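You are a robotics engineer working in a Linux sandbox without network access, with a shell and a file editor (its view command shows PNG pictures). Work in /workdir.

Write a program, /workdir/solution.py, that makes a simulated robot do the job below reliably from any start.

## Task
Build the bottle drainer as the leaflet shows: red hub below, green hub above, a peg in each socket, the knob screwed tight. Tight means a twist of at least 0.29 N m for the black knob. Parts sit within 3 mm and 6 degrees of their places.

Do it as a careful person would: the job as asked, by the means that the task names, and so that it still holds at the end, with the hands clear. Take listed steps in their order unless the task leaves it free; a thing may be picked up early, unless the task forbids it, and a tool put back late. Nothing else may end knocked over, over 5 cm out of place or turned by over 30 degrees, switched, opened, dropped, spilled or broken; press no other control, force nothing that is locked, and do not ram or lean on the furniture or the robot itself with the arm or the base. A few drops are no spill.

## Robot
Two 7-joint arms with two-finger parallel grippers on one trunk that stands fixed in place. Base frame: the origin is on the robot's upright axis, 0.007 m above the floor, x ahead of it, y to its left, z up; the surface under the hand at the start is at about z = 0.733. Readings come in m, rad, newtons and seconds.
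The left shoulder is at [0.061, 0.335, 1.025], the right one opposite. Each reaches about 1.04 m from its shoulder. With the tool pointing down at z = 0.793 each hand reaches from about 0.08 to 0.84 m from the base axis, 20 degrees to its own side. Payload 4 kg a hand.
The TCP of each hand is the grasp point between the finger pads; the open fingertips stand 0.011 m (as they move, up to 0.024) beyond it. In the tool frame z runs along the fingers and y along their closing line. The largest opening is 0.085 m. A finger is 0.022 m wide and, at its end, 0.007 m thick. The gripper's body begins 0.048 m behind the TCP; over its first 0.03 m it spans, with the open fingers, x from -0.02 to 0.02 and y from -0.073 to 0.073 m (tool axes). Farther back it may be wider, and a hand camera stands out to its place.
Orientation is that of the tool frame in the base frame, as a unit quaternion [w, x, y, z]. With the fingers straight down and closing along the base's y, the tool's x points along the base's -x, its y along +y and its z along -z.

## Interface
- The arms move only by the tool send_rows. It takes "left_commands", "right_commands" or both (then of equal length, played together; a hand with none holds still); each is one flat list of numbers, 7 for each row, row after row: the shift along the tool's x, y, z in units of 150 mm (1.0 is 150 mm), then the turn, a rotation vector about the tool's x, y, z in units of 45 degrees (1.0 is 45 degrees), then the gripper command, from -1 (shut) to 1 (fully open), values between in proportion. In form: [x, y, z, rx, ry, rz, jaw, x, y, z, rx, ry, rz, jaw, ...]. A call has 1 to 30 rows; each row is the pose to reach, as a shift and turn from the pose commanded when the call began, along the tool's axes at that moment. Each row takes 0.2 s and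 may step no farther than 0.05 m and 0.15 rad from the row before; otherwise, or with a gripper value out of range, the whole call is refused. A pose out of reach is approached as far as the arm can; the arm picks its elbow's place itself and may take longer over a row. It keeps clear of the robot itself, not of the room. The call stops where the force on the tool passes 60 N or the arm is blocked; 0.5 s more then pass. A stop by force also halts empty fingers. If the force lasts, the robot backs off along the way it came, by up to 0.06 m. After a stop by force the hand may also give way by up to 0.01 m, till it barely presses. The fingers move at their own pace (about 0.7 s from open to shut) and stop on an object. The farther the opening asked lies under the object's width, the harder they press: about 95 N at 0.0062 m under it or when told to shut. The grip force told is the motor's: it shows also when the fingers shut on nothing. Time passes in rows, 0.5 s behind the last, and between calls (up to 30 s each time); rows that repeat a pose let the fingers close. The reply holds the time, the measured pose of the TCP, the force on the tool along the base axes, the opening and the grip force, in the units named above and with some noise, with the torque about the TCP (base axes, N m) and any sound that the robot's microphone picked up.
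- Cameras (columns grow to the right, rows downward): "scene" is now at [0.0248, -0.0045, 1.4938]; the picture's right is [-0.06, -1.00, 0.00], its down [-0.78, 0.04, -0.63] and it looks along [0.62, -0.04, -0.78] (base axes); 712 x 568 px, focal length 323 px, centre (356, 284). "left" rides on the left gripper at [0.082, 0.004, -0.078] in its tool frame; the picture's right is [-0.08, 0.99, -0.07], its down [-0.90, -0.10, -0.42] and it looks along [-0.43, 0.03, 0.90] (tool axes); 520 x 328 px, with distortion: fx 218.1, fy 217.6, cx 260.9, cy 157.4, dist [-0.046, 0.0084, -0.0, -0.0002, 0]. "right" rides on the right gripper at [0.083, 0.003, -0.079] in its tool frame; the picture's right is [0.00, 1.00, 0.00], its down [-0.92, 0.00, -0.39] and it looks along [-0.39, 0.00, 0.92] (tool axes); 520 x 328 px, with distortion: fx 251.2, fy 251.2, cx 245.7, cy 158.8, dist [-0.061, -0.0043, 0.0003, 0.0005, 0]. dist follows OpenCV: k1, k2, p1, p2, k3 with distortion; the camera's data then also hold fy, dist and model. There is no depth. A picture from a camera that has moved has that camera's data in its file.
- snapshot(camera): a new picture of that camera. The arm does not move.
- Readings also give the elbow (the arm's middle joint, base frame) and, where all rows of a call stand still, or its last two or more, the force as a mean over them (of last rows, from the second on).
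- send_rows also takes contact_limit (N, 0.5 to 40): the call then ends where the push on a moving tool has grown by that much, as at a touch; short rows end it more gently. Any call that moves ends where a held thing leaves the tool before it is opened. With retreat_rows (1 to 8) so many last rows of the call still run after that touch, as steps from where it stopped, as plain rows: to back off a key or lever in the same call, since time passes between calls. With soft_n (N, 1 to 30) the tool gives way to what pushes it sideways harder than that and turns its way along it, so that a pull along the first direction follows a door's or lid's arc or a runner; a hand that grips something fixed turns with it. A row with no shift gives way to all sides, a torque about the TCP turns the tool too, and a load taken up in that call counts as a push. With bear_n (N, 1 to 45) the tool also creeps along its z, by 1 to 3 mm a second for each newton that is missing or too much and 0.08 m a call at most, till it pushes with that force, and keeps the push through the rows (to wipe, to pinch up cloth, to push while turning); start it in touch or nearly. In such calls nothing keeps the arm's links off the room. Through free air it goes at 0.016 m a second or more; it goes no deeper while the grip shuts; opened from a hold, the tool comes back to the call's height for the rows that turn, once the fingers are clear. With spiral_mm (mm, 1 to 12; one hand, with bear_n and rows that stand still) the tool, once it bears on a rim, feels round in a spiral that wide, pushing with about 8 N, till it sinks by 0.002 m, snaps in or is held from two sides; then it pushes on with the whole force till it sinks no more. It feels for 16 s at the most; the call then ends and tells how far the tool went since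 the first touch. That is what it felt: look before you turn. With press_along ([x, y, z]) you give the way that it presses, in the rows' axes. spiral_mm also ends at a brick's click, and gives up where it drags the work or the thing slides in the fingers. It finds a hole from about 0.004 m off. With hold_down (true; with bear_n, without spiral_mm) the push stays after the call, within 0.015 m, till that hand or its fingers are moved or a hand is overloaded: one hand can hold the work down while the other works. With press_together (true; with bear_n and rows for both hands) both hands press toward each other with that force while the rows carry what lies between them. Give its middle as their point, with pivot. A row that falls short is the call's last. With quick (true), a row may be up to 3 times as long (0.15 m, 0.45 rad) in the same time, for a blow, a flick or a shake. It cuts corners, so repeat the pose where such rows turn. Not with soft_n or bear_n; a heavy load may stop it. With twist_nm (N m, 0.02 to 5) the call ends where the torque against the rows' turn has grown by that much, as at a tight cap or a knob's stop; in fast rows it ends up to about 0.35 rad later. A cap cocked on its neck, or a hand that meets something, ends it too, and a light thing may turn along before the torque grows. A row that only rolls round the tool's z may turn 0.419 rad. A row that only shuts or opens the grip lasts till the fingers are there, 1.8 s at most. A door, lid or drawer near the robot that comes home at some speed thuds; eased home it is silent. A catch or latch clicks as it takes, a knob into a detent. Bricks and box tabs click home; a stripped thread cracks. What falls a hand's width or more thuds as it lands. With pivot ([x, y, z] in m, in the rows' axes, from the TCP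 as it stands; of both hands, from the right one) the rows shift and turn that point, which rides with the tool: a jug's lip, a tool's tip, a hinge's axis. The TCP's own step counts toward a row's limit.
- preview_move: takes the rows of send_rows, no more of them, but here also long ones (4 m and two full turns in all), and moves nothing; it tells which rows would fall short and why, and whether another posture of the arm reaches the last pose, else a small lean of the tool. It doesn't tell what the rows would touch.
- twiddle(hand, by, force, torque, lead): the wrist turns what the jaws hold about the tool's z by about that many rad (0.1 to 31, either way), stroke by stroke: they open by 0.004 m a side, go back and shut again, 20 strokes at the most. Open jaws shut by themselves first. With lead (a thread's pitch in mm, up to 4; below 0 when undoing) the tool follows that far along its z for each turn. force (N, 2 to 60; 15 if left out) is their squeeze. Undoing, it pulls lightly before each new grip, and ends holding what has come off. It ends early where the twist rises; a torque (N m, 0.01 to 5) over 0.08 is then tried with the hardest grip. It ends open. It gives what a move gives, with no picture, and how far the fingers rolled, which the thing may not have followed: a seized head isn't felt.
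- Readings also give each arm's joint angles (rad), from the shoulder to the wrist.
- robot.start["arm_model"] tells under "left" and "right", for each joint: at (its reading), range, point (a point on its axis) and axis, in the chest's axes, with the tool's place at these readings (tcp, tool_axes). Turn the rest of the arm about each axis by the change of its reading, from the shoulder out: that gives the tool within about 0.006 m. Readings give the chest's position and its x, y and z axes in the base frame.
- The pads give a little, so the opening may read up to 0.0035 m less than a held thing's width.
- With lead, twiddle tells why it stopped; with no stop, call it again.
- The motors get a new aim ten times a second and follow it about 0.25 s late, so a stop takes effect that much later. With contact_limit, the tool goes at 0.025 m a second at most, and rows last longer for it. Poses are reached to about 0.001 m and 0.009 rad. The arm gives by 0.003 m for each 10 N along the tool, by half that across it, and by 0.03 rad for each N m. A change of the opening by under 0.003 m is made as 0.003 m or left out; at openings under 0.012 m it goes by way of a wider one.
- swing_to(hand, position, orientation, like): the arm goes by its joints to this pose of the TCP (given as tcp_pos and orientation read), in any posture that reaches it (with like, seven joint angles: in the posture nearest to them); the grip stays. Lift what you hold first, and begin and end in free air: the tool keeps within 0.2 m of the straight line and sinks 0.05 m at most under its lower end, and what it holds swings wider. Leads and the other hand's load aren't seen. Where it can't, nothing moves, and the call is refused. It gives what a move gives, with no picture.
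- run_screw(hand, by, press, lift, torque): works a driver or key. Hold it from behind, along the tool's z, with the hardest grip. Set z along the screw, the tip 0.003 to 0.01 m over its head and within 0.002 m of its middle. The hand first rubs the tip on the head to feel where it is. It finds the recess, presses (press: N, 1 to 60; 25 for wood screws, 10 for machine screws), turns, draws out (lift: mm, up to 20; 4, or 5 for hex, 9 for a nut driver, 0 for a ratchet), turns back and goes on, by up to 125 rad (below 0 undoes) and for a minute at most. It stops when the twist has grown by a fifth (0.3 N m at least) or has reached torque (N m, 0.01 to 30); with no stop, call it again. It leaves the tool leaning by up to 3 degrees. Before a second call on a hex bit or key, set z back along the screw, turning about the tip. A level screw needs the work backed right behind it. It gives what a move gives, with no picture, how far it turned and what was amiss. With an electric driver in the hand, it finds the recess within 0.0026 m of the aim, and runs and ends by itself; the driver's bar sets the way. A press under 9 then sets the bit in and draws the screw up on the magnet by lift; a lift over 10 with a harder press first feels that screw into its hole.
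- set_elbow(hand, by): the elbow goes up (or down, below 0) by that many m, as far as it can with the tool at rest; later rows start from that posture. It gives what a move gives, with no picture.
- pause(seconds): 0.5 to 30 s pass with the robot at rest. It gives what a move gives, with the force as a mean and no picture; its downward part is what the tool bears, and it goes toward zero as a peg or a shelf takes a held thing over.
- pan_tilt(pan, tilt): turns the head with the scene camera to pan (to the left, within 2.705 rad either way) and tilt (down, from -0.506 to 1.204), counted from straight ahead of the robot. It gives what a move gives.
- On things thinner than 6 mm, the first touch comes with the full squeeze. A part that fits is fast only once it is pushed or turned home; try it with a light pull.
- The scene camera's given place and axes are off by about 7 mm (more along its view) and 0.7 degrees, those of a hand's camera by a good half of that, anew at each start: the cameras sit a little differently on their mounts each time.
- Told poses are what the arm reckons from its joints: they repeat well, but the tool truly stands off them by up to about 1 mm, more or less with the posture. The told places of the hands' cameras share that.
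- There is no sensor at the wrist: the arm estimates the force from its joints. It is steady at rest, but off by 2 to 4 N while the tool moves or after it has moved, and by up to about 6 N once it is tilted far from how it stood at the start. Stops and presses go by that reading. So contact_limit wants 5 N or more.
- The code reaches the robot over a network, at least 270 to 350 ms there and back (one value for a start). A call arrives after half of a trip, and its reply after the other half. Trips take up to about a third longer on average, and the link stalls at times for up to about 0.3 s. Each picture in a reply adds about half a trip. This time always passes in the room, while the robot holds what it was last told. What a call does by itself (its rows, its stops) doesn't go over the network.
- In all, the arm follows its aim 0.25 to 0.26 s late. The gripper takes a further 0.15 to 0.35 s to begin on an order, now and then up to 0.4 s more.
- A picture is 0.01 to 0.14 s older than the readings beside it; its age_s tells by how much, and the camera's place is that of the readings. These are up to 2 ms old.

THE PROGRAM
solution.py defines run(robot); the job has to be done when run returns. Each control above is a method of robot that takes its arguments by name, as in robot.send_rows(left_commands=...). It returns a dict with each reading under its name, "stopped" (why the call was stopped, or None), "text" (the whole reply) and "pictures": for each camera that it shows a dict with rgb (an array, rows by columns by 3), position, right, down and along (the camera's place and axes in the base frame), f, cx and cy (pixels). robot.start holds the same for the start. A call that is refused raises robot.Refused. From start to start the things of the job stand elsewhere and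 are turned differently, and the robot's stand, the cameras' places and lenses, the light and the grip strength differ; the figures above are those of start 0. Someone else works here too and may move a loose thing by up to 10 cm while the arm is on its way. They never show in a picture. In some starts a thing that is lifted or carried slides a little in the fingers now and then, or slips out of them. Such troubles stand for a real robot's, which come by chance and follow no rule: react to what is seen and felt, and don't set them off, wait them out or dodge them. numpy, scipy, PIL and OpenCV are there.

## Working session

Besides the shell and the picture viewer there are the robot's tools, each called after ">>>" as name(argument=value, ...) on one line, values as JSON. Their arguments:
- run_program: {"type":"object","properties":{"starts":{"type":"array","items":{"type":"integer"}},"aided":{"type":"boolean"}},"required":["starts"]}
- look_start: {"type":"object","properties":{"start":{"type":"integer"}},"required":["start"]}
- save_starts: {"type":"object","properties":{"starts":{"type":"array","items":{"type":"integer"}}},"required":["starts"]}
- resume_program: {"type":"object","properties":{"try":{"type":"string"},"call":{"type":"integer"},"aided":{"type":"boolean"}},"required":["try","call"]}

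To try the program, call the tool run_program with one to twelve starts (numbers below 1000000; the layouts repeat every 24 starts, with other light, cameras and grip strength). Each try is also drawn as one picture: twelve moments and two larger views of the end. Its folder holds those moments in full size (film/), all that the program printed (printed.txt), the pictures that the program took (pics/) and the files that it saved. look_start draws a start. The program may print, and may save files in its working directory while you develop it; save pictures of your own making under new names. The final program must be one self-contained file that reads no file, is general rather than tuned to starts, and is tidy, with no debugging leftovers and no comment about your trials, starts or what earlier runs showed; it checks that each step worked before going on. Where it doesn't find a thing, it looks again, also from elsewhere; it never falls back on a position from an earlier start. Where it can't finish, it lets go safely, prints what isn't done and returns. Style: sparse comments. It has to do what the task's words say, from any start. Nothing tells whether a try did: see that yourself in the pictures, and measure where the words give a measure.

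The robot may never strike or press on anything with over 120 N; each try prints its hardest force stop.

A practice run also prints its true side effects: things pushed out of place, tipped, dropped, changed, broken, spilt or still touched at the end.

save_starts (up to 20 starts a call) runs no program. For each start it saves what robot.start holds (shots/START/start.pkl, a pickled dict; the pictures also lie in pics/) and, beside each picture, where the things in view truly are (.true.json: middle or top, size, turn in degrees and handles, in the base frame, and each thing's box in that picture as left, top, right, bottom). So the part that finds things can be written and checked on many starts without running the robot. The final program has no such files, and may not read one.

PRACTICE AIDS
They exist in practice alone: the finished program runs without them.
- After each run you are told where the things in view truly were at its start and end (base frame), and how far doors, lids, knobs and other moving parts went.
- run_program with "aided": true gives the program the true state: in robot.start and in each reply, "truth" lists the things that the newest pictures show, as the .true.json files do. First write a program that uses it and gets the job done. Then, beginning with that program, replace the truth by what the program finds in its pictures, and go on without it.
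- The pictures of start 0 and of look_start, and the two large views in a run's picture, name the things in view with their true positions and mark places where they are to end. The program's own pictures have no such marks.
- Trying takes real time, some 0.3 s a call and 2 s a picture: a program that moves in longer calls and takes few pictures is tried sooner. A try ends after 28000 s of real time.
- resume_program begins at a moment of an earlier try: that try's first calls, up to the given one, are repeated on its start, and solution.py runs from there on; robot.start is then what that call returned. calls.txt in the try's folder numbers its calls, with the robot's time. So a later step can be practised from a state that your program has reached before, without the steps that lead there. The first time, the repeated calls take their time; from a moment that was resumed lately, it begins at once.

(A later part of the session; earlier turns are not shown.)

View /workdir/view/m0.png

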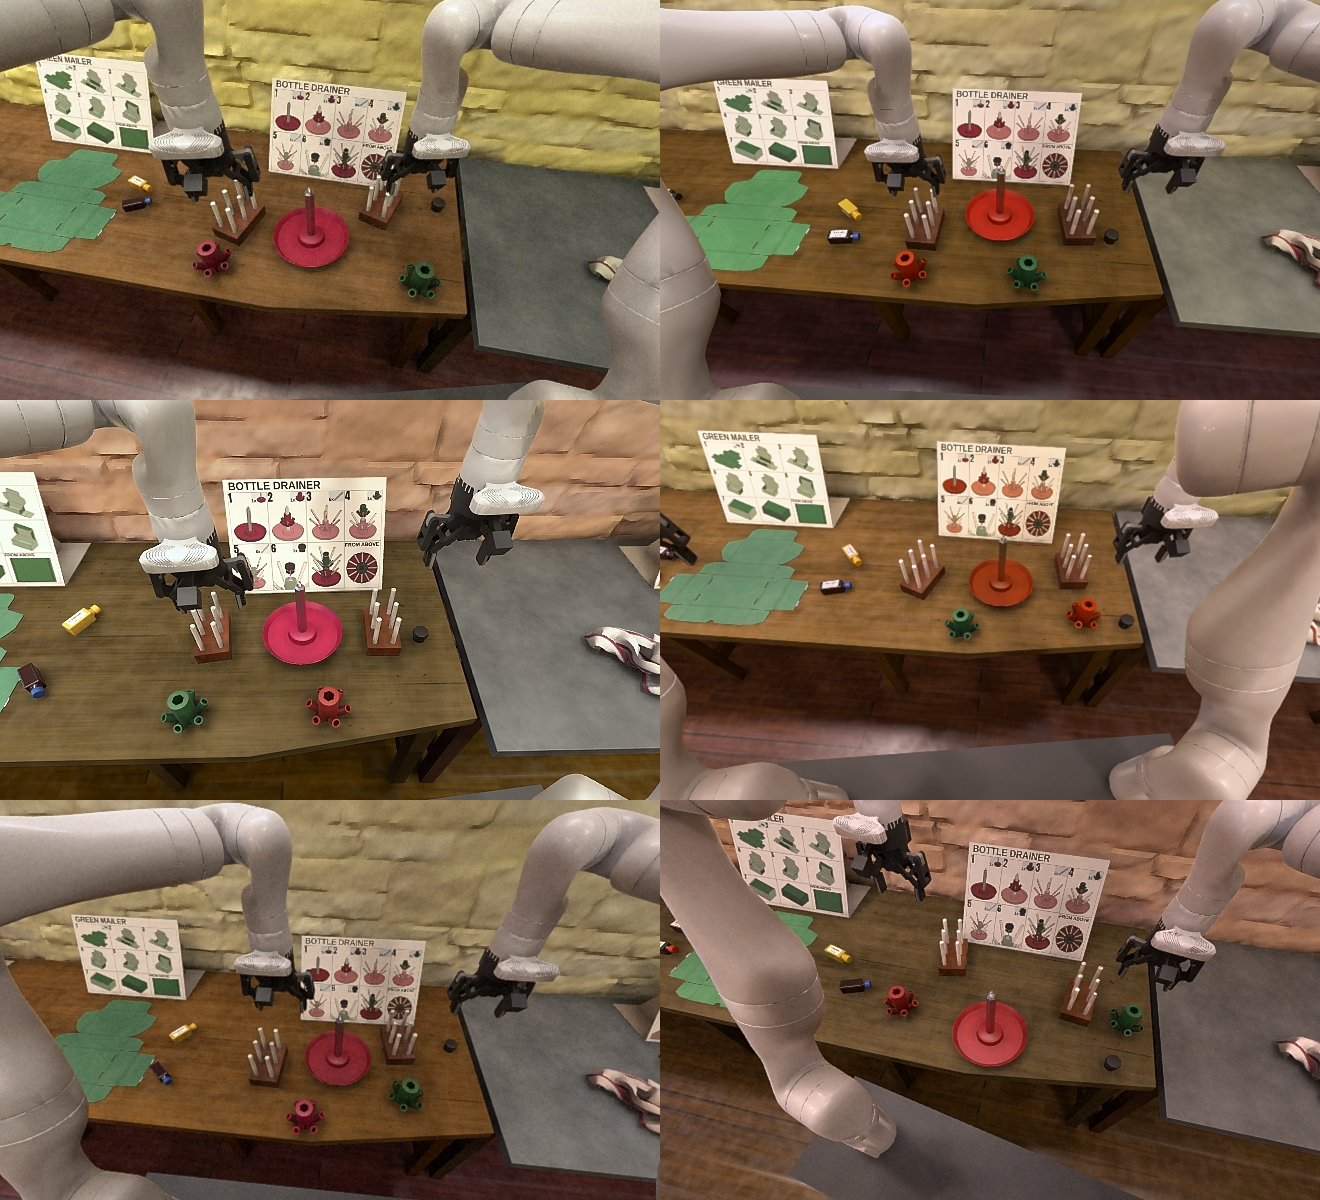

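View /workdir/view/m1.png

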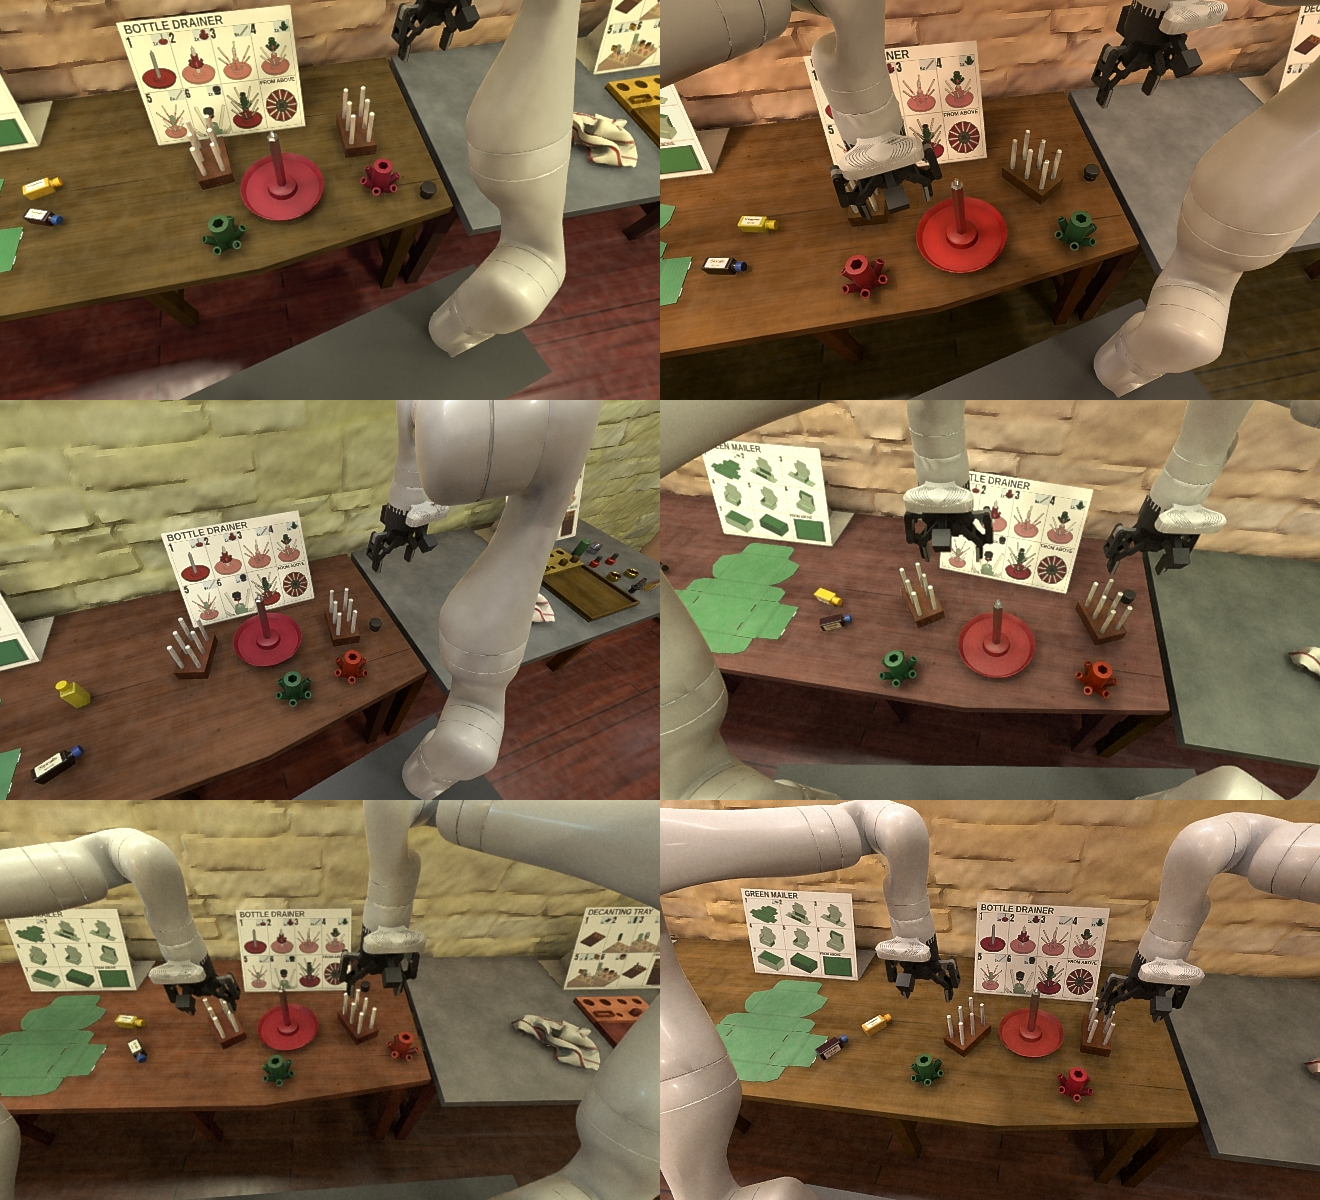

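View /workdir/view/m2.png

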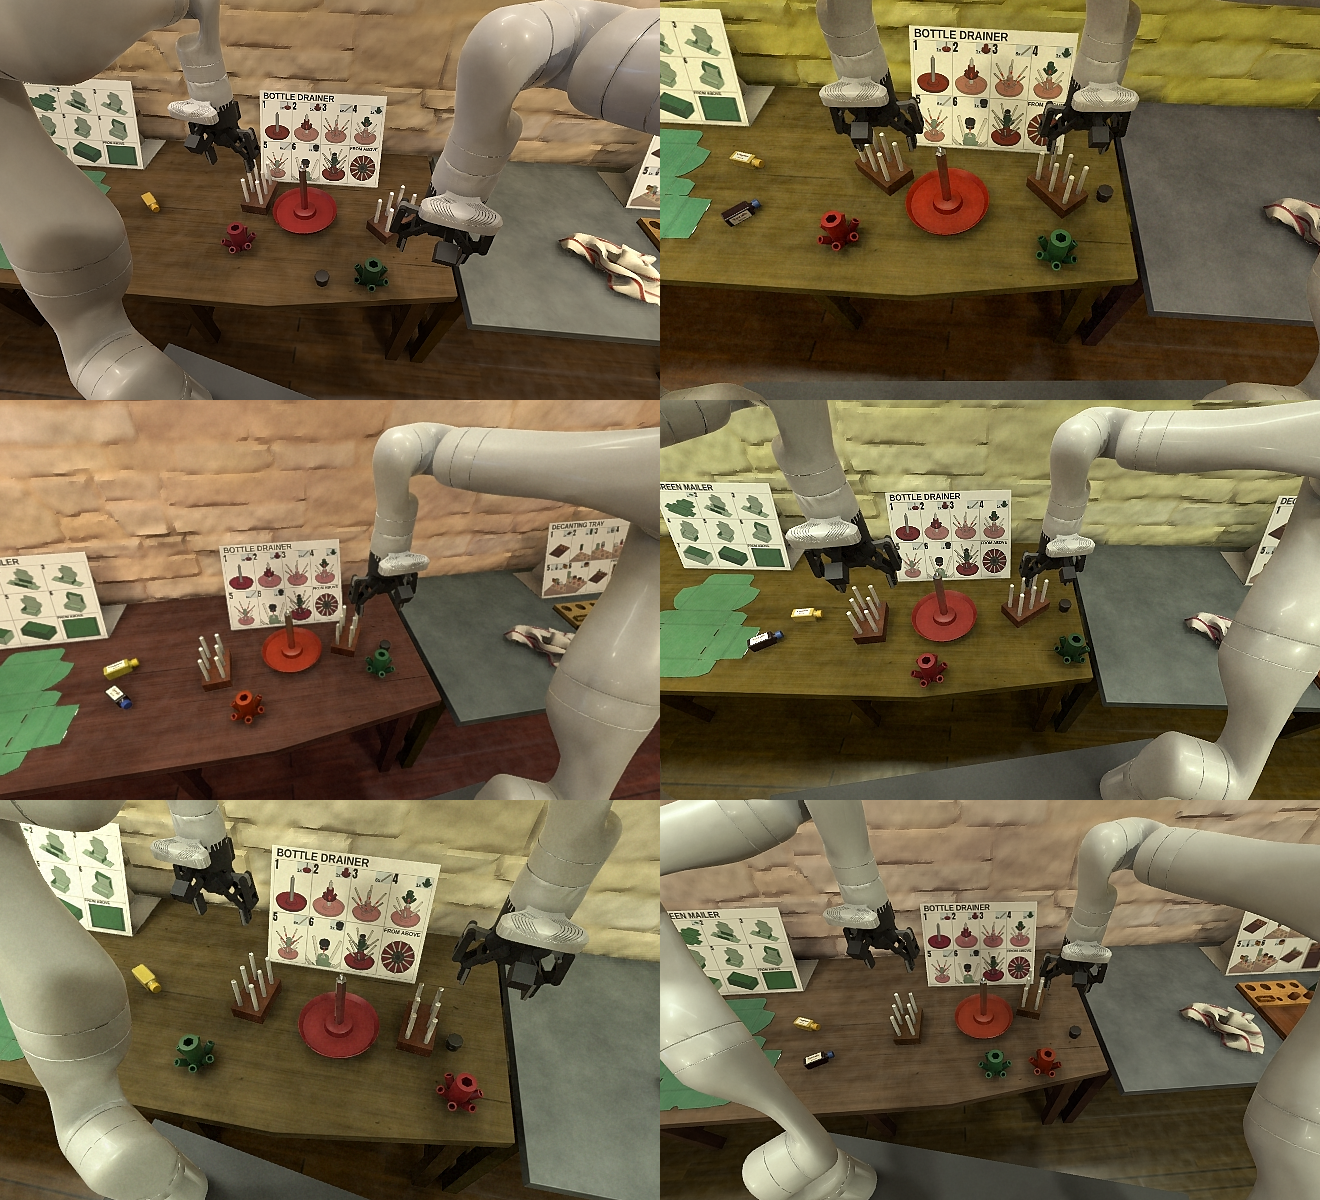

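View /workdir/view/m3.png

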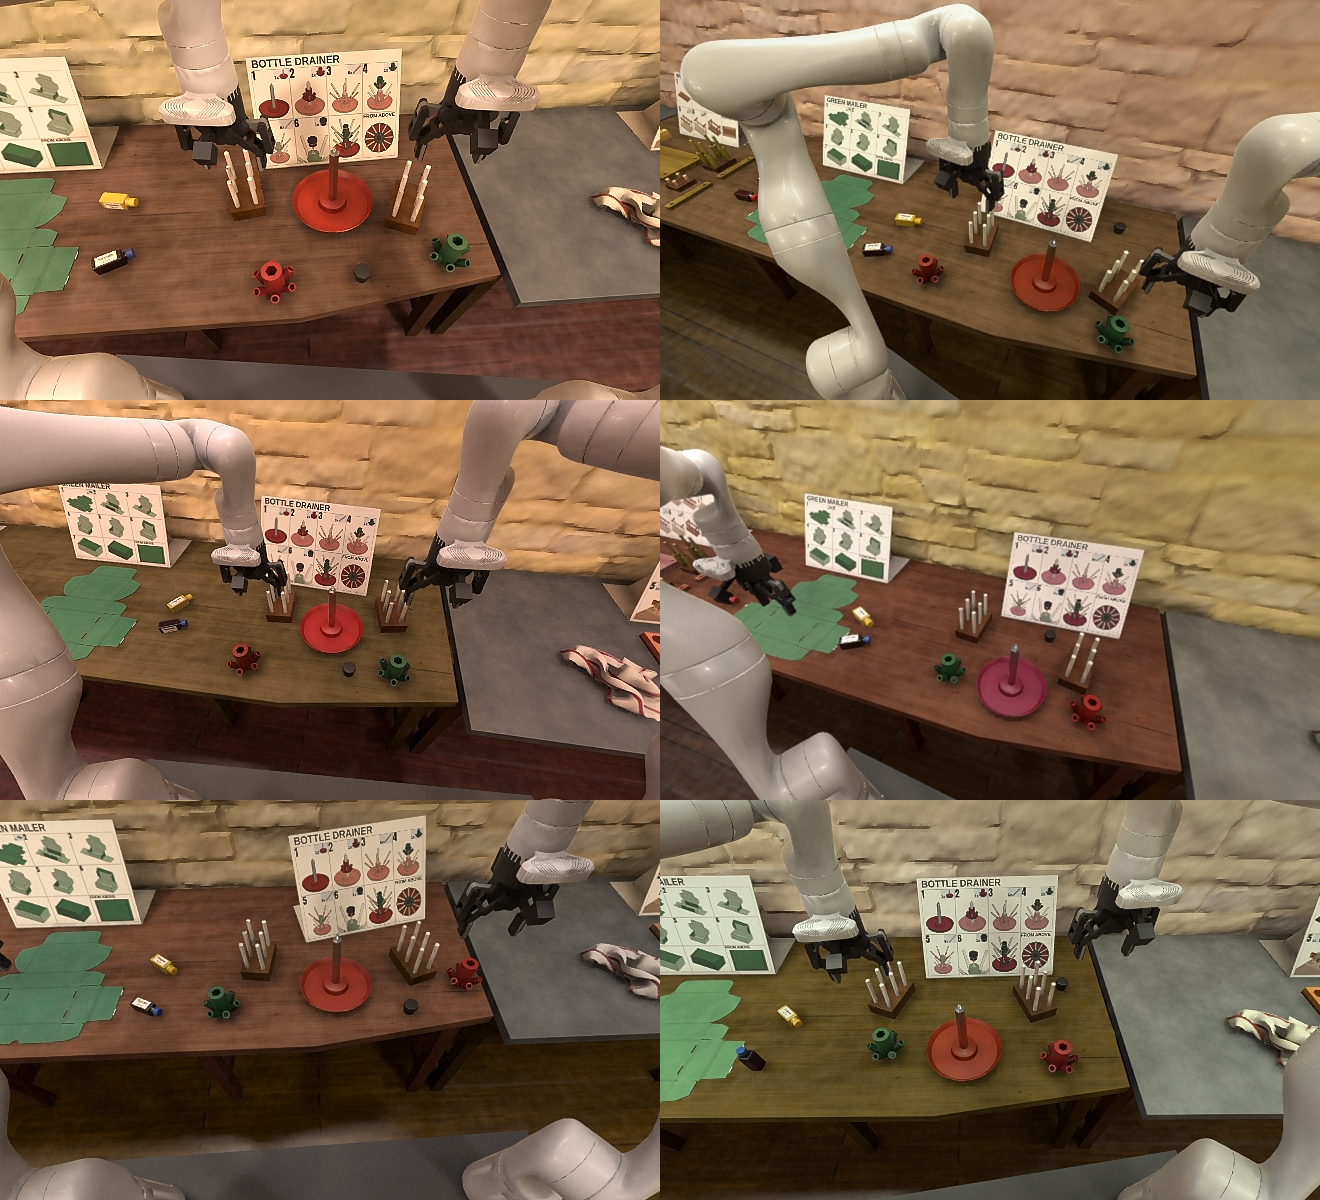

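```bash
cd /workdir; cat > solution.py <<'E'
import numpy as np, pickle, time, os
from scipy.spatial.transform import Rotation as Rot
DOWN=np.diag([-1.,1,-1])
def rz(a): return Rot.from_rotvec([0,0,a]).as_matrix()
def ry(a): return Rot.from_rotvec([0,a,0]).as_matrix()
def rx(a): return Rot.from_rotvec([a,0,0]).as_matrix()
def pose(r,h):
    q=r[h+'_orientation']; return np.array(r[h+'_tcp_pos']),Rot.from_quat([*q[1:],q[0]]).as_matrix()
class A:
    def __init__(s,robot):
        s.r=robot; s.last=robot.start; s.cmd={h:pose(robot.start,h) for h in('left','right')}; s.jaw={'left':1,'right':1}; s.log=[]
    def move(s,h,p,R,jaw=None,**kw):
        if jaw is not None: s.jaw[h]=jaw
        while True:
            p0,R0=s.cmd[h]; d=R0.T@(np.array(p)-p0); w=Rot.from_matrix(R0.T@R).as_rotvec()
            n=max(1,int(np.ceil(max(np.linalg.norm(d)/.04,np.linalg.norm(w)/.14))))
            m=min(n,30); rows=[]
            for i in range(1,m+1): rows+=[*(d*i/n/.15),*(w*i/n/(np.pi/4)),s.jaw[h]]
            t=time.time()
            s.last=s.r.send_rows(**{h+'_commands':[float(x) for x in rows]},**kw)
            s.cmd[h]=(p0+R0@d*m/n,R0@Rot.from_rotvec(w*m/n).as_matrix())
            pm,Rm=pose(s.last,h)
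            print('move',h,m,'real',round(time.time()-t,2),'t',s.last['time'],s.last['stopped'],'err',np.round((pm-s.cmd[h][0])*1e3,2),np.round(Rot.from_matrix(Rm@s.cmd[h][1].T).as_rotvec(),4),list(s.last['pictures']),s.last[h+'_joint angles'],s.last[h+'_ft_force'])
            if m==n: return s.last
    def snap(s,c,tag):
        t=time.time(); r=s.r.snapshot(camera=c); r['tag']=tag; s.log.append(r); print('snap',tag,round(time.time()-t,2)); return r
def view(target,dist,yaw,tilt):
    R=rz(yaw)@ry(-tilt)@DOWN
    cam=np.array(target)-dist*(R@np.array([-.39,0,.92]))
    return cam-R@np.array([.083,0,-.079]),R
def run(robot):
    print(os.getcwd(),os.listdir('.'))
    a=A(robot); T={}
    for t in robot.start['truth']: T.setdefault(t['name'],[]).append(t)
    print(robot.start['truth'][0])
    d=np.radians
    r=a.move('left',[.35,.45,1.12],DOWN); print(r['text'])
    g=np.array(T['green hub'][0]['centre']); b=np.array(T['drainer base'][0]['centre']); k=np.array(T['black knob'][0]['centre'])
    for yaw,tilt,dist in[(0,-23,.19),(0,0,.2),(0,20,.22),(60,-10,.2),(120,-10,.2),(180,-10,.2)]:
        a.move('right',*view(g,dist,d(yaw),d(tilt))); r=a.snap('right','green')
    print(r['text'])
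    a.move('right',[.45,-.25,1.1],rz(d(90))@DOWN)
    top=b+[0,0,.1]
    for yaw,tilt,dist in[(0,-23,.16),(0,0,.15),(0,30,.16),(60,0,.15),(120,0,.15),(180,-10,.15),(90,20,.25)]:
        a.move('right',*view(top,dist,d(yaw),d(tilt))); a.snap('right','base')
    a.move('right',*view(b,.33,d(30),d(25))); a.snap('right','base')
    a.move('right',[.5,-.2,1.1],DOWN)
    a.move('right',*view([.84,-.09,.86],.25,d(0),d(25))); a.snap('right','leaflet')
    for yaw,tilt,dist in[(0,0,.2),(60,0,.2)]:
        a.move('right',*view([.685,-.233,.85],dist,d(yaw),d(tilt))); a.snap('right','pegs')
    a.move('right',[.62,-.45,1.0],DOWN)
    for yaw,tilt,dist in[(0,0,.15),(0,25,.16)]:
        a.move('right',*view(k,dist,d(yaw),d(tilt))); a.snap('right','knob')
    a.snap('scene','scene')
    print(robot.preview_move(right_commands=[0,0,-1,0,0,0,1, -4,0,-1,0,0,0,1]))
    pickle.dump(a.log,open('log.pkl','wb'))
E
```

```text
(no output)
```

>>> run_program(starts=[0], aided=true)

```text
start 0: the program ran to its end; ended at 67 s after 44 calls; force stops 1, the hardest at 82 N; side effects: none; picture: runs/003_start0/film.png
truly, at the start (base frame, m): drainer base middle [0.585, -0.01, 0.84], turned -24.0 degrees; white peg middle [0.623, 0.249, 0.805], turned -14.0 degrees; white peg middle [0.667, 0.224, 0.805], turned -27.0 degrees; white peg middle [0.711, 0.198, 0.805], turned -54.0 degrees; white peg middle [0.599, 0.207, 0.805], turned -73.0 degrees; white peg middle [0.643, 0.181, 0.805], turned 96.0 degrees; white peg middle [0.687, 0.156, 0.805], turned 144.0 degrees; red hub middle [0.512, 0.261, 0.776], turned 116.0 degrees; white peg middle [0.656, -0.185, 0.805], turned 107.0 degrees; white peg middle [0.699, -0.213, 0.805], turned 166.0 degrees; white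 peg middle [0.741, -0.24, 0.805], turned 108.0 degrees; white peg middle [0.63, -0.226, 0.805], turned 69.0 degrees; white peg middle [0.672, -0.254, 0.805], turned -112.0 degrees; white peg middle [0.715, -0.281, 0.805], turned -170.0 degrees; green hub middle [0.413, -0.284, 0.776], turned -129.0 degrees; black knob middle [0.68, -0.413, 0.75], turned 158.0 degrees
truly, at the end (base frame, m): drainer base middle [0.585, -0.01, 0.84], turned -24.0 degrees; white peg middle [0.623, 0.249, 0.805], turned -14.0 degrees; white peg middle [0.667, 0.224, 0.805], turned -27.0 degrees; white peg middle [0.711, 0.198, 0.805], turned -54.0 degrees; white peg middle [0.599, 0.207, 0.805], turned -73.0 degrees; white peg middle [0.643, 0.181, 0.805], turned 96.0 degrees; white peg middle [0.687, 0.156, 0.805], turned 144.0 degrees; red hub middle [0.512, 0.261, 0.776], turned 116.0 degrees; white peg middle [0.656, -0.185, 0.805], turned 107.0 degrees; white peg middle [0.699, -0.213, 0.805], turned 166.0 degrees; white peg middle [0.741, -0.24, 0.805], turned 108.0 degrees; white peg middle [0.63, -0.226, 0.805], turned 69.0 degrees; white peg middle [0.672, -0.254, 0.805], turned -112.0 degrees; white peg middle [0.715, -0.281, 0.805], turned -170.0 degrees; green hub middle [0.414, -0.291, 0.776], turned -129.0 degrees; black knob middle [0.68, -0.413, 0.75], turned 158.0 degrees
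the arm reaches the last pose)", 'right hand would fall short': "row 2 (row 2: the arm would meet the robot's body; short by 0.26 m and 0.0 rad; another posture of the arm reaches the last pose)", 'truth': [{'name': 'drainer base', 'centre': [0.585, -0.01, 0.84], 'size': [0.219, 0.214, 0.214], 'yaw': -24.0, 'tilt': 0, 'foot_top_z': [0.733, 0.947]}, {'name': 'white peg', 'centre': [0.623, 0.249, 0.805], 'size': [0.012, 0.012, 0.127], 'yaw': -14.0, 'tilt': 0, 'foot_top_z': [0.741, 0.868]}, {'name': 'white peg', 'centre': [0.667, 0.224, 0.805], 'size': [0.012, 0.012, 0.127], 'yaw': -27.0, 'tilt': 0, 'foot_top_z': [0.741, 0.868]}, {'name': 'white peg', 'centre': [0.711, 0.198, 0.805], 'size': [0.012, 0.012, 0.127], 'yaw': -54.0, 'tilt': 0, 'foot_top_z': [0.741, 0.868]}, {'name': 'white peg', 'centre': [0.599, 0.207, 0.805], 'size': [0.012, 0.012, 0.127], 'yaw': -73.0, 'tilt': 0, 'foot_top_z': [0.741, 0.868]}, {'name': 'white peg', 'centre': [0.643, 0.181, 0.805], 'size': [0.012, 0.012, 0.127], 'yaw': 96.0, 'tilt': 0, 'foot_top_z': [0.741, 0.868]}, {'name': 'white peg', 'centre': [0.687, 0.156, 0.805], 'size': [0.012, 0.012, 0.127], 'yaw': 144.0, 'tilt': 0, 'foot_top_z': [0.741, 0.868]}, {'name': 'red hub', 'centre': [0.512, 0.261, 0.776], 'size': [0.11, 0.099, 0.086], 'yaw': 116.0, 'tilt': 0, 'foot_top_z': [0.733, 0.819]}, {'name': 'white peg', 'centre': [0.656, -0.185, 0.805], 'size': [0.012, 0.012, 0.127], 'yaw': 107.0, 'tilt': 0, 'foot_top_z': [0.741, 0.868]}, {'name': 'white peg', 'centre': [0.699, -0.213, 0.805], 'size': [0.012, 0.012, 0.127], 'yaw': 166.0, 'tilt': 0, 'foot_top_z': [0.741, 0.868]}, {'name': 'white peg', 'centre': [0.741, -0.24, 0.805], 'size': [0.012, 0.012, 0.127], 'yaw': 108.0, 'tilt': 0, 'foot_top_z': [0.741, 0.868]}, {'name': 'white peg', 'centre':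 [0.63, -0.226, 0.805], 'size': [0.012, 0.012, 0.127], 'yaw': 69.0, 'tilt': 0, 'foot_top_z': [0.741, 0.868]}, {'name': 'white peg', 'centre': [0.672, -0.254, 0.805], 'size': [0.012, 0.012, 0.127], 'yaw': -112.0, 'tilt': 0, 'foot_top_z': [0.741, 0.868]}, {'name': 'white peg', 'centre': [0.715, -0.281, 0.805], 'size': [0.012, 0.012, 0.127], 'yaw': -170.0, 'tilt': 0, 'foot_top_z': [0.741, 0.868]}, {'name': 'green hub', 'centre': [0.414, -0.291, 0.776], 'size': [0.099, 0.11, 0.086], 'yaw': -129.0, 'tilt': 0, 'foot_top_z': [0.733, 0.819]}, {'name': 'black knob', 'centre': [0.68, -0.413, 0.75], 'size': [0.043, 0.043, 0.035], 'yaw': 158.0, 'tilt': 0, 'foot_top_z': [0.733, 0.768]}], 'pictures': {}}
```

```bash
cd /workdir; ls runs/003_start0 runs/003_start0/pics | head -30; cut -c1-260 runs/003_start0/printed.txt | head -120; head -5 runs/003_start0/calls.txt
```

```text
runs/003_start0:
calls.txt
film
film.png
log.pkl
pics
printed.txt
solution.py

runs/003_start0/pics:
000_left.json
000_left.png
000_right.json
000_right.png
000_scene.json
000_scene.png
004_right.json
004_right.png
006_right.json
006_right.png
008_right.json
008_right.png
011_right.json
011_right.png
013_right.json
013_right.png
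015_right.json
015_right.png
020_right.json
020_right.png
/workdir/runs/003_start0 ['.link', 'solution.py', 'printed.txt', 'pics']
{'name': 'drainer base', 'centre': [0.585, -0.01, 0.84], 'size': [0.219, 0.214, 0.214], 'yaw': -24.0, 'tilt': 0, 'foot_top_z': [0.733, 0.947]}
move left 8 real 1.53 t 3.6 None err [ 0.  -0.2  0.4] [-0.004 -0.006  0.   ] [] [-1.606, 0.457, -1.784, 1.597, 0.443, 1.635, 2.974] [-0.3, -2.2, -1.9]
time: 3.6
left_tcp_pos: [0.35, 0.4498, 1.1204]
left_orientation: [0.003, 0.0, 1.0, -0.002]
left_ft_force: [-0.3, -2.2, -1.9]
left_wrist_torque: [0.21, -0.05, -0.16]
left_width: 0.0852
left_grasp_force: 0.2
left_joint angles: [-1.606, 0.457, -1.784, 1.597, 0.443, 1.635, 2.974]
left_elbow: [0.0409, 0.5091, 1.4048]
right_tcp_pos: [0.4937, -0.2275, 1.0259]
right_orientation: [0.0, 0.001, 1.0, 0.0]
right_ft_force: [1.2, -1.0, 1.1]
right_wrist_torque: [0.09, 0.09, 0.14]
right_width: 0.0852
right_grasp_force: 0.0
right_joint angles: [-0.316, 0.476, -0.853, 1.477, 0.361, 1.354, 2.581]
right_elbow: [0.2371, -0.3959, 1.401]
left joints allow a turn about the tool's z of: [0.698, -6.283]
chest position: [-0.0001, -0.0002, 1.025]
chest axes: [[1.0, 0.0, 0.0], [0.0, 1.0, 0.0001], [0.0, -0.0001, 1.0]]
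head pan, tilt: [-0.056, 0.895]
move right 5 real 0.76 t 5.3 None err [-0.12 -0.2   0.09] [ 0.0016  0.0075 -0.0024] [] [-0.321, 0.855, -0.733, 1.506, 0.408, 1.379, 2.649] [-0.2, -1.8, 0.3]
snap green 0.61
move right 3 real 0.66 t 7.2 None err [ 0.5 -0.4  0.3] [-0.002 -0.002 -0.002] [] [-0.473, 0.487, -0.817, 2.012, 0.48, 0.84, 2.524] [1.9, -2.4, 0.6]
snap green 0.53
move right 3 real 0.68 t 9.1 None err [-0.06 -0.3   0.4 ] [ 0.0007 -0.0006 -0.0039] [] [-0.489, 0.136, -0.766, 2.456, 0.646, 0.305, 2.288] [1.3, -0.5, -0.3]
snap green 0.5
move right 9 real 1.14 t 12.1 None err [-0.38  0.25  0.16] [ 0.0022  0.0024 -0.0007] [] [-0.475, 0.85, -1.269, 1.869, 0.885, 1.325, 3.061] [0.5, 0.1, -0.4]
snap green 0.6
move right 8 real 0.88 t 14.5 None err [10.78  0.85  0.06] [-0.      0.0016 -0.5223] [] [-0.401, 1.447, -1.967, 1.983, 1.271, 2.051, 3.058] [-0.3, -0.4, -0.9]
snap green 0.52
move right 8 real 0.49 t 15.9 None err [21.36 21.    0.06] [-1.5000e-03 -1.0000e-04 -1.5609e+00] [] [-0.4, 1.445, -1.967, 1.986, 1.269, 2.051, 3.061] [-0.5, 0.1, -0.8]
snap green 0.48
taken
move right 12 real 1.55 t 19.6 None err [ -5.1 -72.8  -0.2] [ 0.0031 -0.     -1.5588] [] [-0.841, 0.756, -1.789, 1.47, 0.756, 1.791, 2.334] [0.7, -0.4, 0.3]
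move right 12 real 3.4 t 27.2 None err [  55.39 -489.6     0.97] [ 0.0022 -0.0109 -1.558 ] [] [-0.436, 1.19, -0.035, 0.058, -0.37, 2.03, 1.862] [1.4, -0.8, 0.9]
snap base 0.69
move right 3 real 0.79 t 29.2 None err [  77.4 -469.6    0.7] [-0.0022 -0.0044 -1.5595] [] [-0.197, 0.901, 0.14, 0.597, -0.108, 1.646, 1.859] [1.3, 0.8, -0.5]
snap base 0.58
move right 4 real 0.84 t 31.4 None err [ 118.26 -428.5     1.84] [ 4.0000e-04 -2.5000e-03 -1.5615e+00] [] [0.201, 0.848, 0.354, 0.824, 0.262, 1.478, 1.595] [0.6, -2.0, -0.3]
snap base 0.75
move right 9 real 1.19 t 34.4 None err [ 111.25 -478.02    1.  ] [ 3.0000e-03 -8.0000e-04 -1.5546e+00] [] [-0.223, 0.997, -0.073, 0.398, 0.061, 1.745, 2.829] [0.8, -0.8, 1.5]
snap base 0.61
move right 8 real 1.4 t 38.2 None err [ 135.45 -466.32    0.6 ] [ 6.0000e-04 -8.7000e-03 -2.0884e+00] [] [-0.365, 1.192, -1.66, 0.421, 1.496, 1.948, 3.061] [1.3, -2.0, 0.2]
snap base 0.49
move right 8 real 0.55 t 39.8 None err [ 156.07 -444.1     5.35] [ 0.2786 -0.0072 -3.1127] [] [-0.361, 1.225, -1.836, 0.44, 1.663, 1.991, 3.054] [0.8, -1.5, 0.3]
snap base 0.56
move right 12 real 1.41 t 43.5 None err [  71.6  -314.03   -2.03] [ 0.2825 -0.0035 -3.1113] [] [-0.393, 0.871, -1.316, 1.018, 1.251, 1.782, 1.037] [0.9, -1.1, -1.3]
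snap base 0.48
move right 8 real 0.87 t 45.8 None err [ 246.57 -309.03   35.76] [ 0.2703 -0.0095 -2.5378] [] [0.031, 1.1, -1.044, 0.11, 1.37, 2.011, 1.101] [0.7, 0.2, -0.9]
snap base 0.63
move right 5 real 1.29 t 49.2 None err [ 106.6 -107.8   20.1] [ 0.259  -0.0107 -2.5418] [] [-0.522, 0.656, -1.196, 1.068, 0.654, 1.564, 0.136] [1.9, -1.2, 0.7]
move right 8 real 1.02 t 51.6 None err [-289.84 -449.3   -18.82] [ 0.2678 -0.0117 -2.5394] [] [-0.901, 0.742, -1.087, 1.454, 0.808, 1.553, 0.333] [-0.4, -2.1, 2.3]
snap leaflet 0.72
move right 5 real 0.83 t 53.9 None err [-229.  -144.8  -14.1] [ 0.259  -0.0187 -2.5418] [] [-1.082, 0.586, -1.328, 1.958, 0.712, 0.932, 0.035] [2.9, -1.6, -0.3]
snap pegs 0.55
move right 8 real 1.31 t 57.5 None err [-222.   -151.53  -13.9 ] [ 0.264  -0.0141 -2.5433] [] [-1.108, 0.791, -1.548, 1.944, 0.932, 1.122, 0.88] [0.9, -0.6, 0.8]
snap pegs 0.62
move right 8 real 1.12 t 60.4 None err [-230.4  289.2  -16.7] [ 0.2643 -0.0107 -2.5414] [] [-0.536, 0.321, -1.306, 1.972, 0.496, 0.956, -0.403] [1.1, -0.6, 1.0]
move right 6 real 1.22 t 62.9 stopped in row 6 (right hand): the force on the tool passed its limit at 82 N (the readings are from after the stop); the commanded pose is now the measured one err [-316.9  189.5    8.3] [ 0.3334 -0.1227 -2.5285] [] [-0.023, 0.47
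snap knob 0.79
move right 4 real 1.17 t 65.2 None err [-257.75  209.5    15.18] [ 0.3232 -0.0907 -2.5303] [] [-0.031, 0.738, -0.777, 1.838, 0.688, 1.11, -0.524] [0.3, -1.1, 1.1]
snap knob 0.59
snap scene 0.77
{'stopped': None, 'text': "right hand would fall short: row 2 (row 2: the arm would meet the robot's body; short by 0.26 m and 0.0 rad; another posture of the arm reaches the last pose)", 'right hand would fall short': "row 2 (row 2: the arm would meet the rob
1 3.6 s send_rows
2 5.3 s send_rows
3 5.6 s snapshot
4 7.2 s send_rows
5 7.5 s snapshot
```

View /workdir/runs/003_start0/film.png

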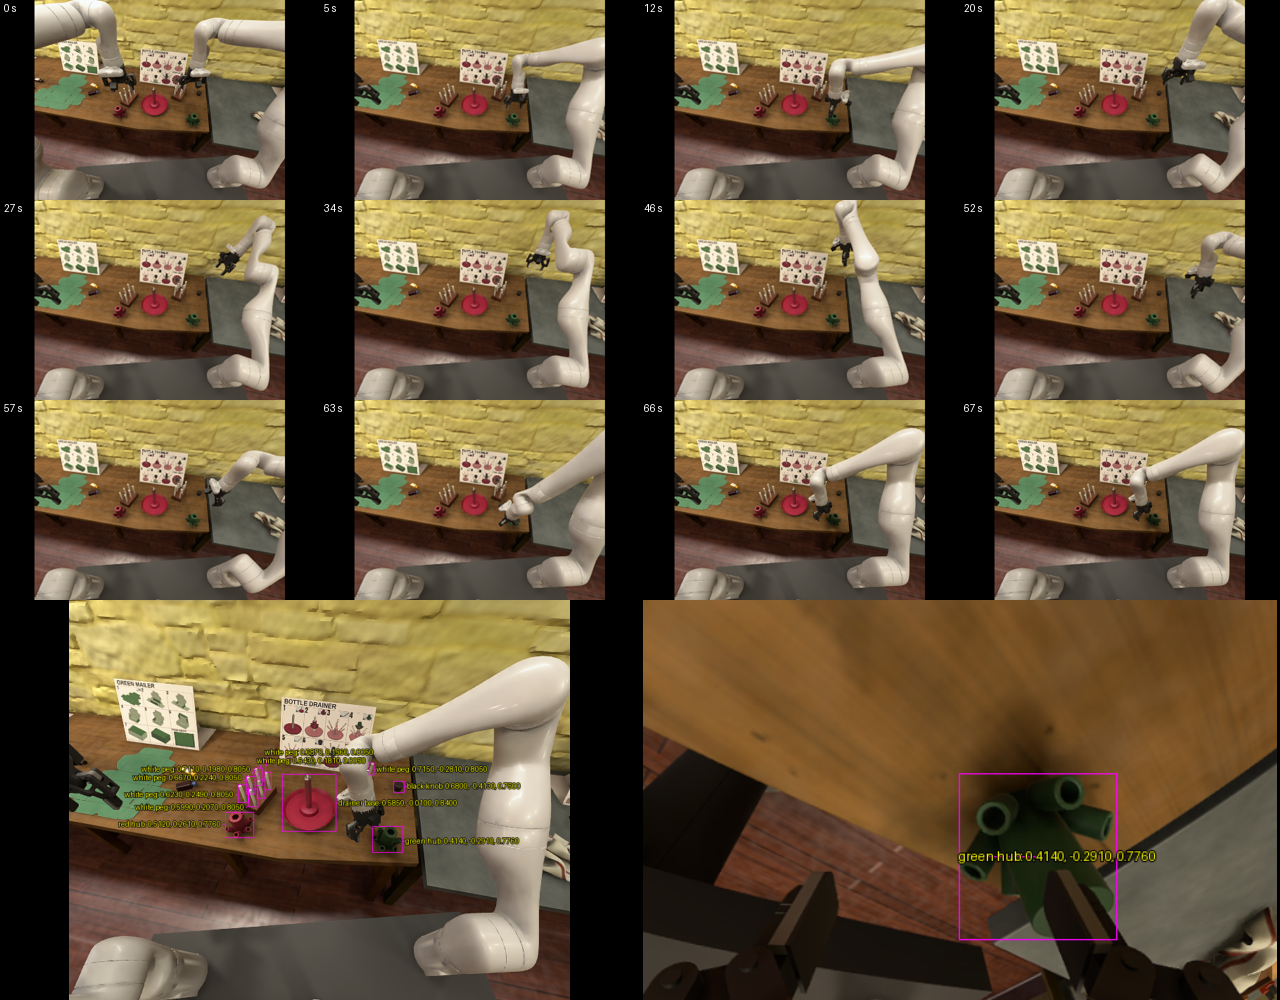

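```bash
cd /workdir; python3 - <<'E'
s=open('solution.py').read()
s=s.replace("R=rz(yaw)@ry(-tilt)@DOWN","R=rz(-yaw)@ry(-tilt)@DOWN").replace("rz(d(90))","rz(d(-90))")
s=s.replace("            if m==n: return s.last","            if np.linalg.norm(pm-s.cmd[h][0])>.004 or Rot.from_matrix(Rm@s.cmd[h][1].T).magnitude()>.03:\n                print([l for l in s.last['text'].split('\\n') if 'short' in l or 'stop' in l],[k for k in s.last]); s.cmd[h]=(pm,Rm); return s.last\n            if m==n: return s.last")
s=s.replace("    print(robot.preview_move(right_commands=[0,0,-1,0,0,0,1, -4,0,-1,0,0,0,1]))\n","").replace("; print(r['text'])","")
s=s.replace("[(0,-23,.19),(0,0,.2),(0,20,.22),","[(0,-23,.2),(0,0,.2),(0,15,.22),")
open('solution.py','w').write(s)
E
```

```text
(no output)
```

>>> run_program(starts=[0], aided=true)

```text
start 0: the program ran to its end; ended at 64 s after 43 calls; force stops 0; side effects: none; picture: runs/004_start0/film.png
truly, at the start (base frame, m): drainer base middle [0.585, -0.01, 0.84], turned -24.0 degrees; white peg middle [0.623, 0.249, 0.805], turned -14.0 degrees; white peg middle [0.667, 0.224, 0.805], turned -27.0 degrees; white peg middle [0.711, 0.198, 0.805], turned -54.0 degrees; white peg middle [0.599, 0.207, 0.805], turned -73.0 degrees; white peg middle [0.643, 0.181, 0.805], turned 96.0 degrees; white peg middle [0.687, 0.156, 0.805], turned 144.0 degrees; red hub middle [0.512, 0.261, 0.776], turned 116.0 degrees; white peg middle [0.656, -0.185, 0.805], turned 107.0 degrees; white peg middle [0.699, -0.213, 0.805], turned 166.0 degrees; white peg middle [0.741, -0.24, 0.805], turned 108.0 degrees; white peg middle [0.63, -0.226, 0.805], turned 69.0 degrees; white peg middle [0.672, -0.254, 0.805], turned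 -112.0 degrees; white peg middle [0.715, -0.281, 0.805], turned -170.0 degrees; green hub middle [0.413, -0.284, 0.776], turned -129.0 degrees; black knob middle [0.68, -0.413, 0.75], turned 158.0 degrees
truly, at the end (base frame, m): drainer base middle [0.585, -0.01, 0.84], turned -24.0 degrees; white peg middle [0.623, 0.249, 0.805], turned -14.0 degrees; white peg middle [0.667, 0.224, 0.805], turned -27.0 degrees; white peg middle [0.711, 0.198, 0.805], turned -54.0 degrees; white peg middle [0.599, 0.207, 0.805], turned -73.0 degrees; white peg middle [0.643, 0.181, 0.805], turned 96.0 degrees; white peg middle [0.687, 0.156, 0.805], turned 144.0 degrees; red hub middle [0.512, 0.261, 0.776], turned 116.0 degrees; white peg middle [0.656, -0.185, 0.805], turned 107.0 degrees; white peg middle [0.699, -0.213, 0.805], turned 166.0 degrees; white peg middle [0.741, -0.24, 0.805], turned 108.0 degrees; white peg middle [0.63, -0.226, 0.805], turned 69.0 degrees; white peg middle [0.672, -0.254, 0.805], turned -112.0 degrees; white peg middle [0.715, -0.281, 0.805], turned -170.0 degrees; green hub middle [0.413, -0.284, 0.776], turned -129.0 degrees; black knob middle [0.68, -0.413, 0.75], turned 158.0 degrees
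ve right 8 real 1.02 t 34.8 None err [ 0.85 -0.18  0.8 ] [ 0.0037 -0.0025 -0.0089] [] [0.588, 0.726, 0.154, 0.942, -0.105, 1.475, 0.574] [0.8, -0.9, -0.1]
snap base 0.52
move right 8 real 1.04 t 37.6 None err [ 1.07 -0.2   0.45] [ 0.0023  0.0023 -0.0038] [] [0.866, 0.614, 0.443, 1.222, -0.18, 1.203, -0.466] [1.1, -0.9, 0.2]
snap base 0.6
move right 12 real 1.16 t 40.5 None err [-13.5  -26.57 -32.13] [ 0.1634 -0.1633 -0.6027] [] [0.696, 1.045, 0.25, 0.15, -0.072, 2.054, 0.358] [3.0, -0.4, 1.4]
['right hand out of reach, approached as far as the arm can: row 8 (row 8: joint 6 at its end (1 is at the shoulder); short by 0.008 m and 0.087 rad)'] ['stopped', 'text', 'time', 'left_tcp_pos', 'left_orientation', 'left_ft_force', 'left_wrist_torque', 'left_width', 'left_grasp_force', 'left_joint angles', 'left_elbow', 'right_tcp_pos', 'right_orientation', 'right_ft_force', 'right_wrist_torque', 'right_width', 'right_grasp_force', 'right_joint angles', 'right_elbow', 'right hand out of reach, approached as far as the arm can', "right joints allow a turn about the tool's z of", 'chest position', 'chest axes', 'head pan, tilt', 'truth', 'pictures']
snap base 0.55
move right 12 real 1.38 t 44.2 None err [-0.23  0.03 -0.14] [ 0.0026 -0.0026  0.0041] [] [0.976, 0.586, -0.033, 1.213, 0.468, 1.342, 1.51] [2.3, -0.4, -1.3]
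snap base 0.68
move right 7 real 1.05 t 47.0 None err [-0.5 -0.1 -1.1] [ 0.004  0.002 -0.002] [] [0.101, 0.368, -0.281, 1.248, 0.096, 1.539, 2.772] [0.3, -0.2, 0.9]
move right 8 real 0.98 t 49.4 None err [-0.04  0.2   0.38] [ 0.0009  0.0007 -0.0039] [] [0.321, 0.838, -0.195, 0.86, 0.367, 1.073, 2.601] [0.8, -0.2, 0.9]
snap leaflet 0.59
move right 5 real 0.87 t 51.7 None err [-0.1  0.1 -0.3] [ 0.008 -0.004 -0.   ] [] [0.058, 0.892, -0.26, 0.785, 0.197, 1.478, 2.899] [0.6, -2.0, 1.4]
snap pegs 0.48
move right 8 real 1.05 t 54.6 None err [ 0.2   0.73 -0.7 ] [ 0.0045 -0.0003 -0.0045] [] [0.119, 0.874, -0.07, 0.799, 0.051, 1.47, 1.922] [1.5, 0.1, 0.3]
snap pegs 0.63
move right 8 real 1.19 t 57.6 None err [-0.4  0.1 -1.4] [ 0.002 -0.    -0.   ] [] [-0.527, 0.771, -0.728, 1.03, 0.482, 1.494, 3.06] [-0.7, -1.8, 1.2]
move right 6 real 1.12 t 60.3 None err [-0.   0.6 -1.1] [ 0.004  0.    -0.   ] [] [-0.354, 1.114, -0.625, 0.927, 0.583, 1.248, 2.983] [0.6, 0.6, 0.0]
snap knob 0.61
move right 4 real 1.0 t 63.2 None err [ 0.35  1.4  -1.42] [ 0.0024  0.0007 -0.0015] [] [-0.604, 0.874, -0.723, 1.677, 1.087, 0.503, 2.426] [2.5, -1.5, -0.4]
snap knob 0.48
snap scene 0.77
```

```bash
cd /workdir; cp runs/004_start0/log.pkl explore0.pkl; python3 - <<'E'
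import pickle,cv2,numpy as np
L=pickle.load(open('explore0.pkl','rb'))
ims=[r['pictures']['right']['rgb'][...,::-1].copy() for r in L[:-1]]
for i,im in enumerate(ims): cv2.putText(im,str(i),(130,40),0,.7,(255,255,255),1)
print(len(ims))
g=[cv2.resize(im[20:290,110:380],None,fx=2,fy=2,interpolation=cv2.INTER_CUBIC) for im in ims[:6]]
cv2.imwrite('view/a.png',np.vstack([np.hstack(g[:3]),np.hstack(g[3:])]))
g=ims[6:12]+ims[13:19]
cv2.imwrite('view/b.png',np.vstack([np.hstack(g[i:i+3]) for i in range(0,12,3)]))
E
```

```text
19
```

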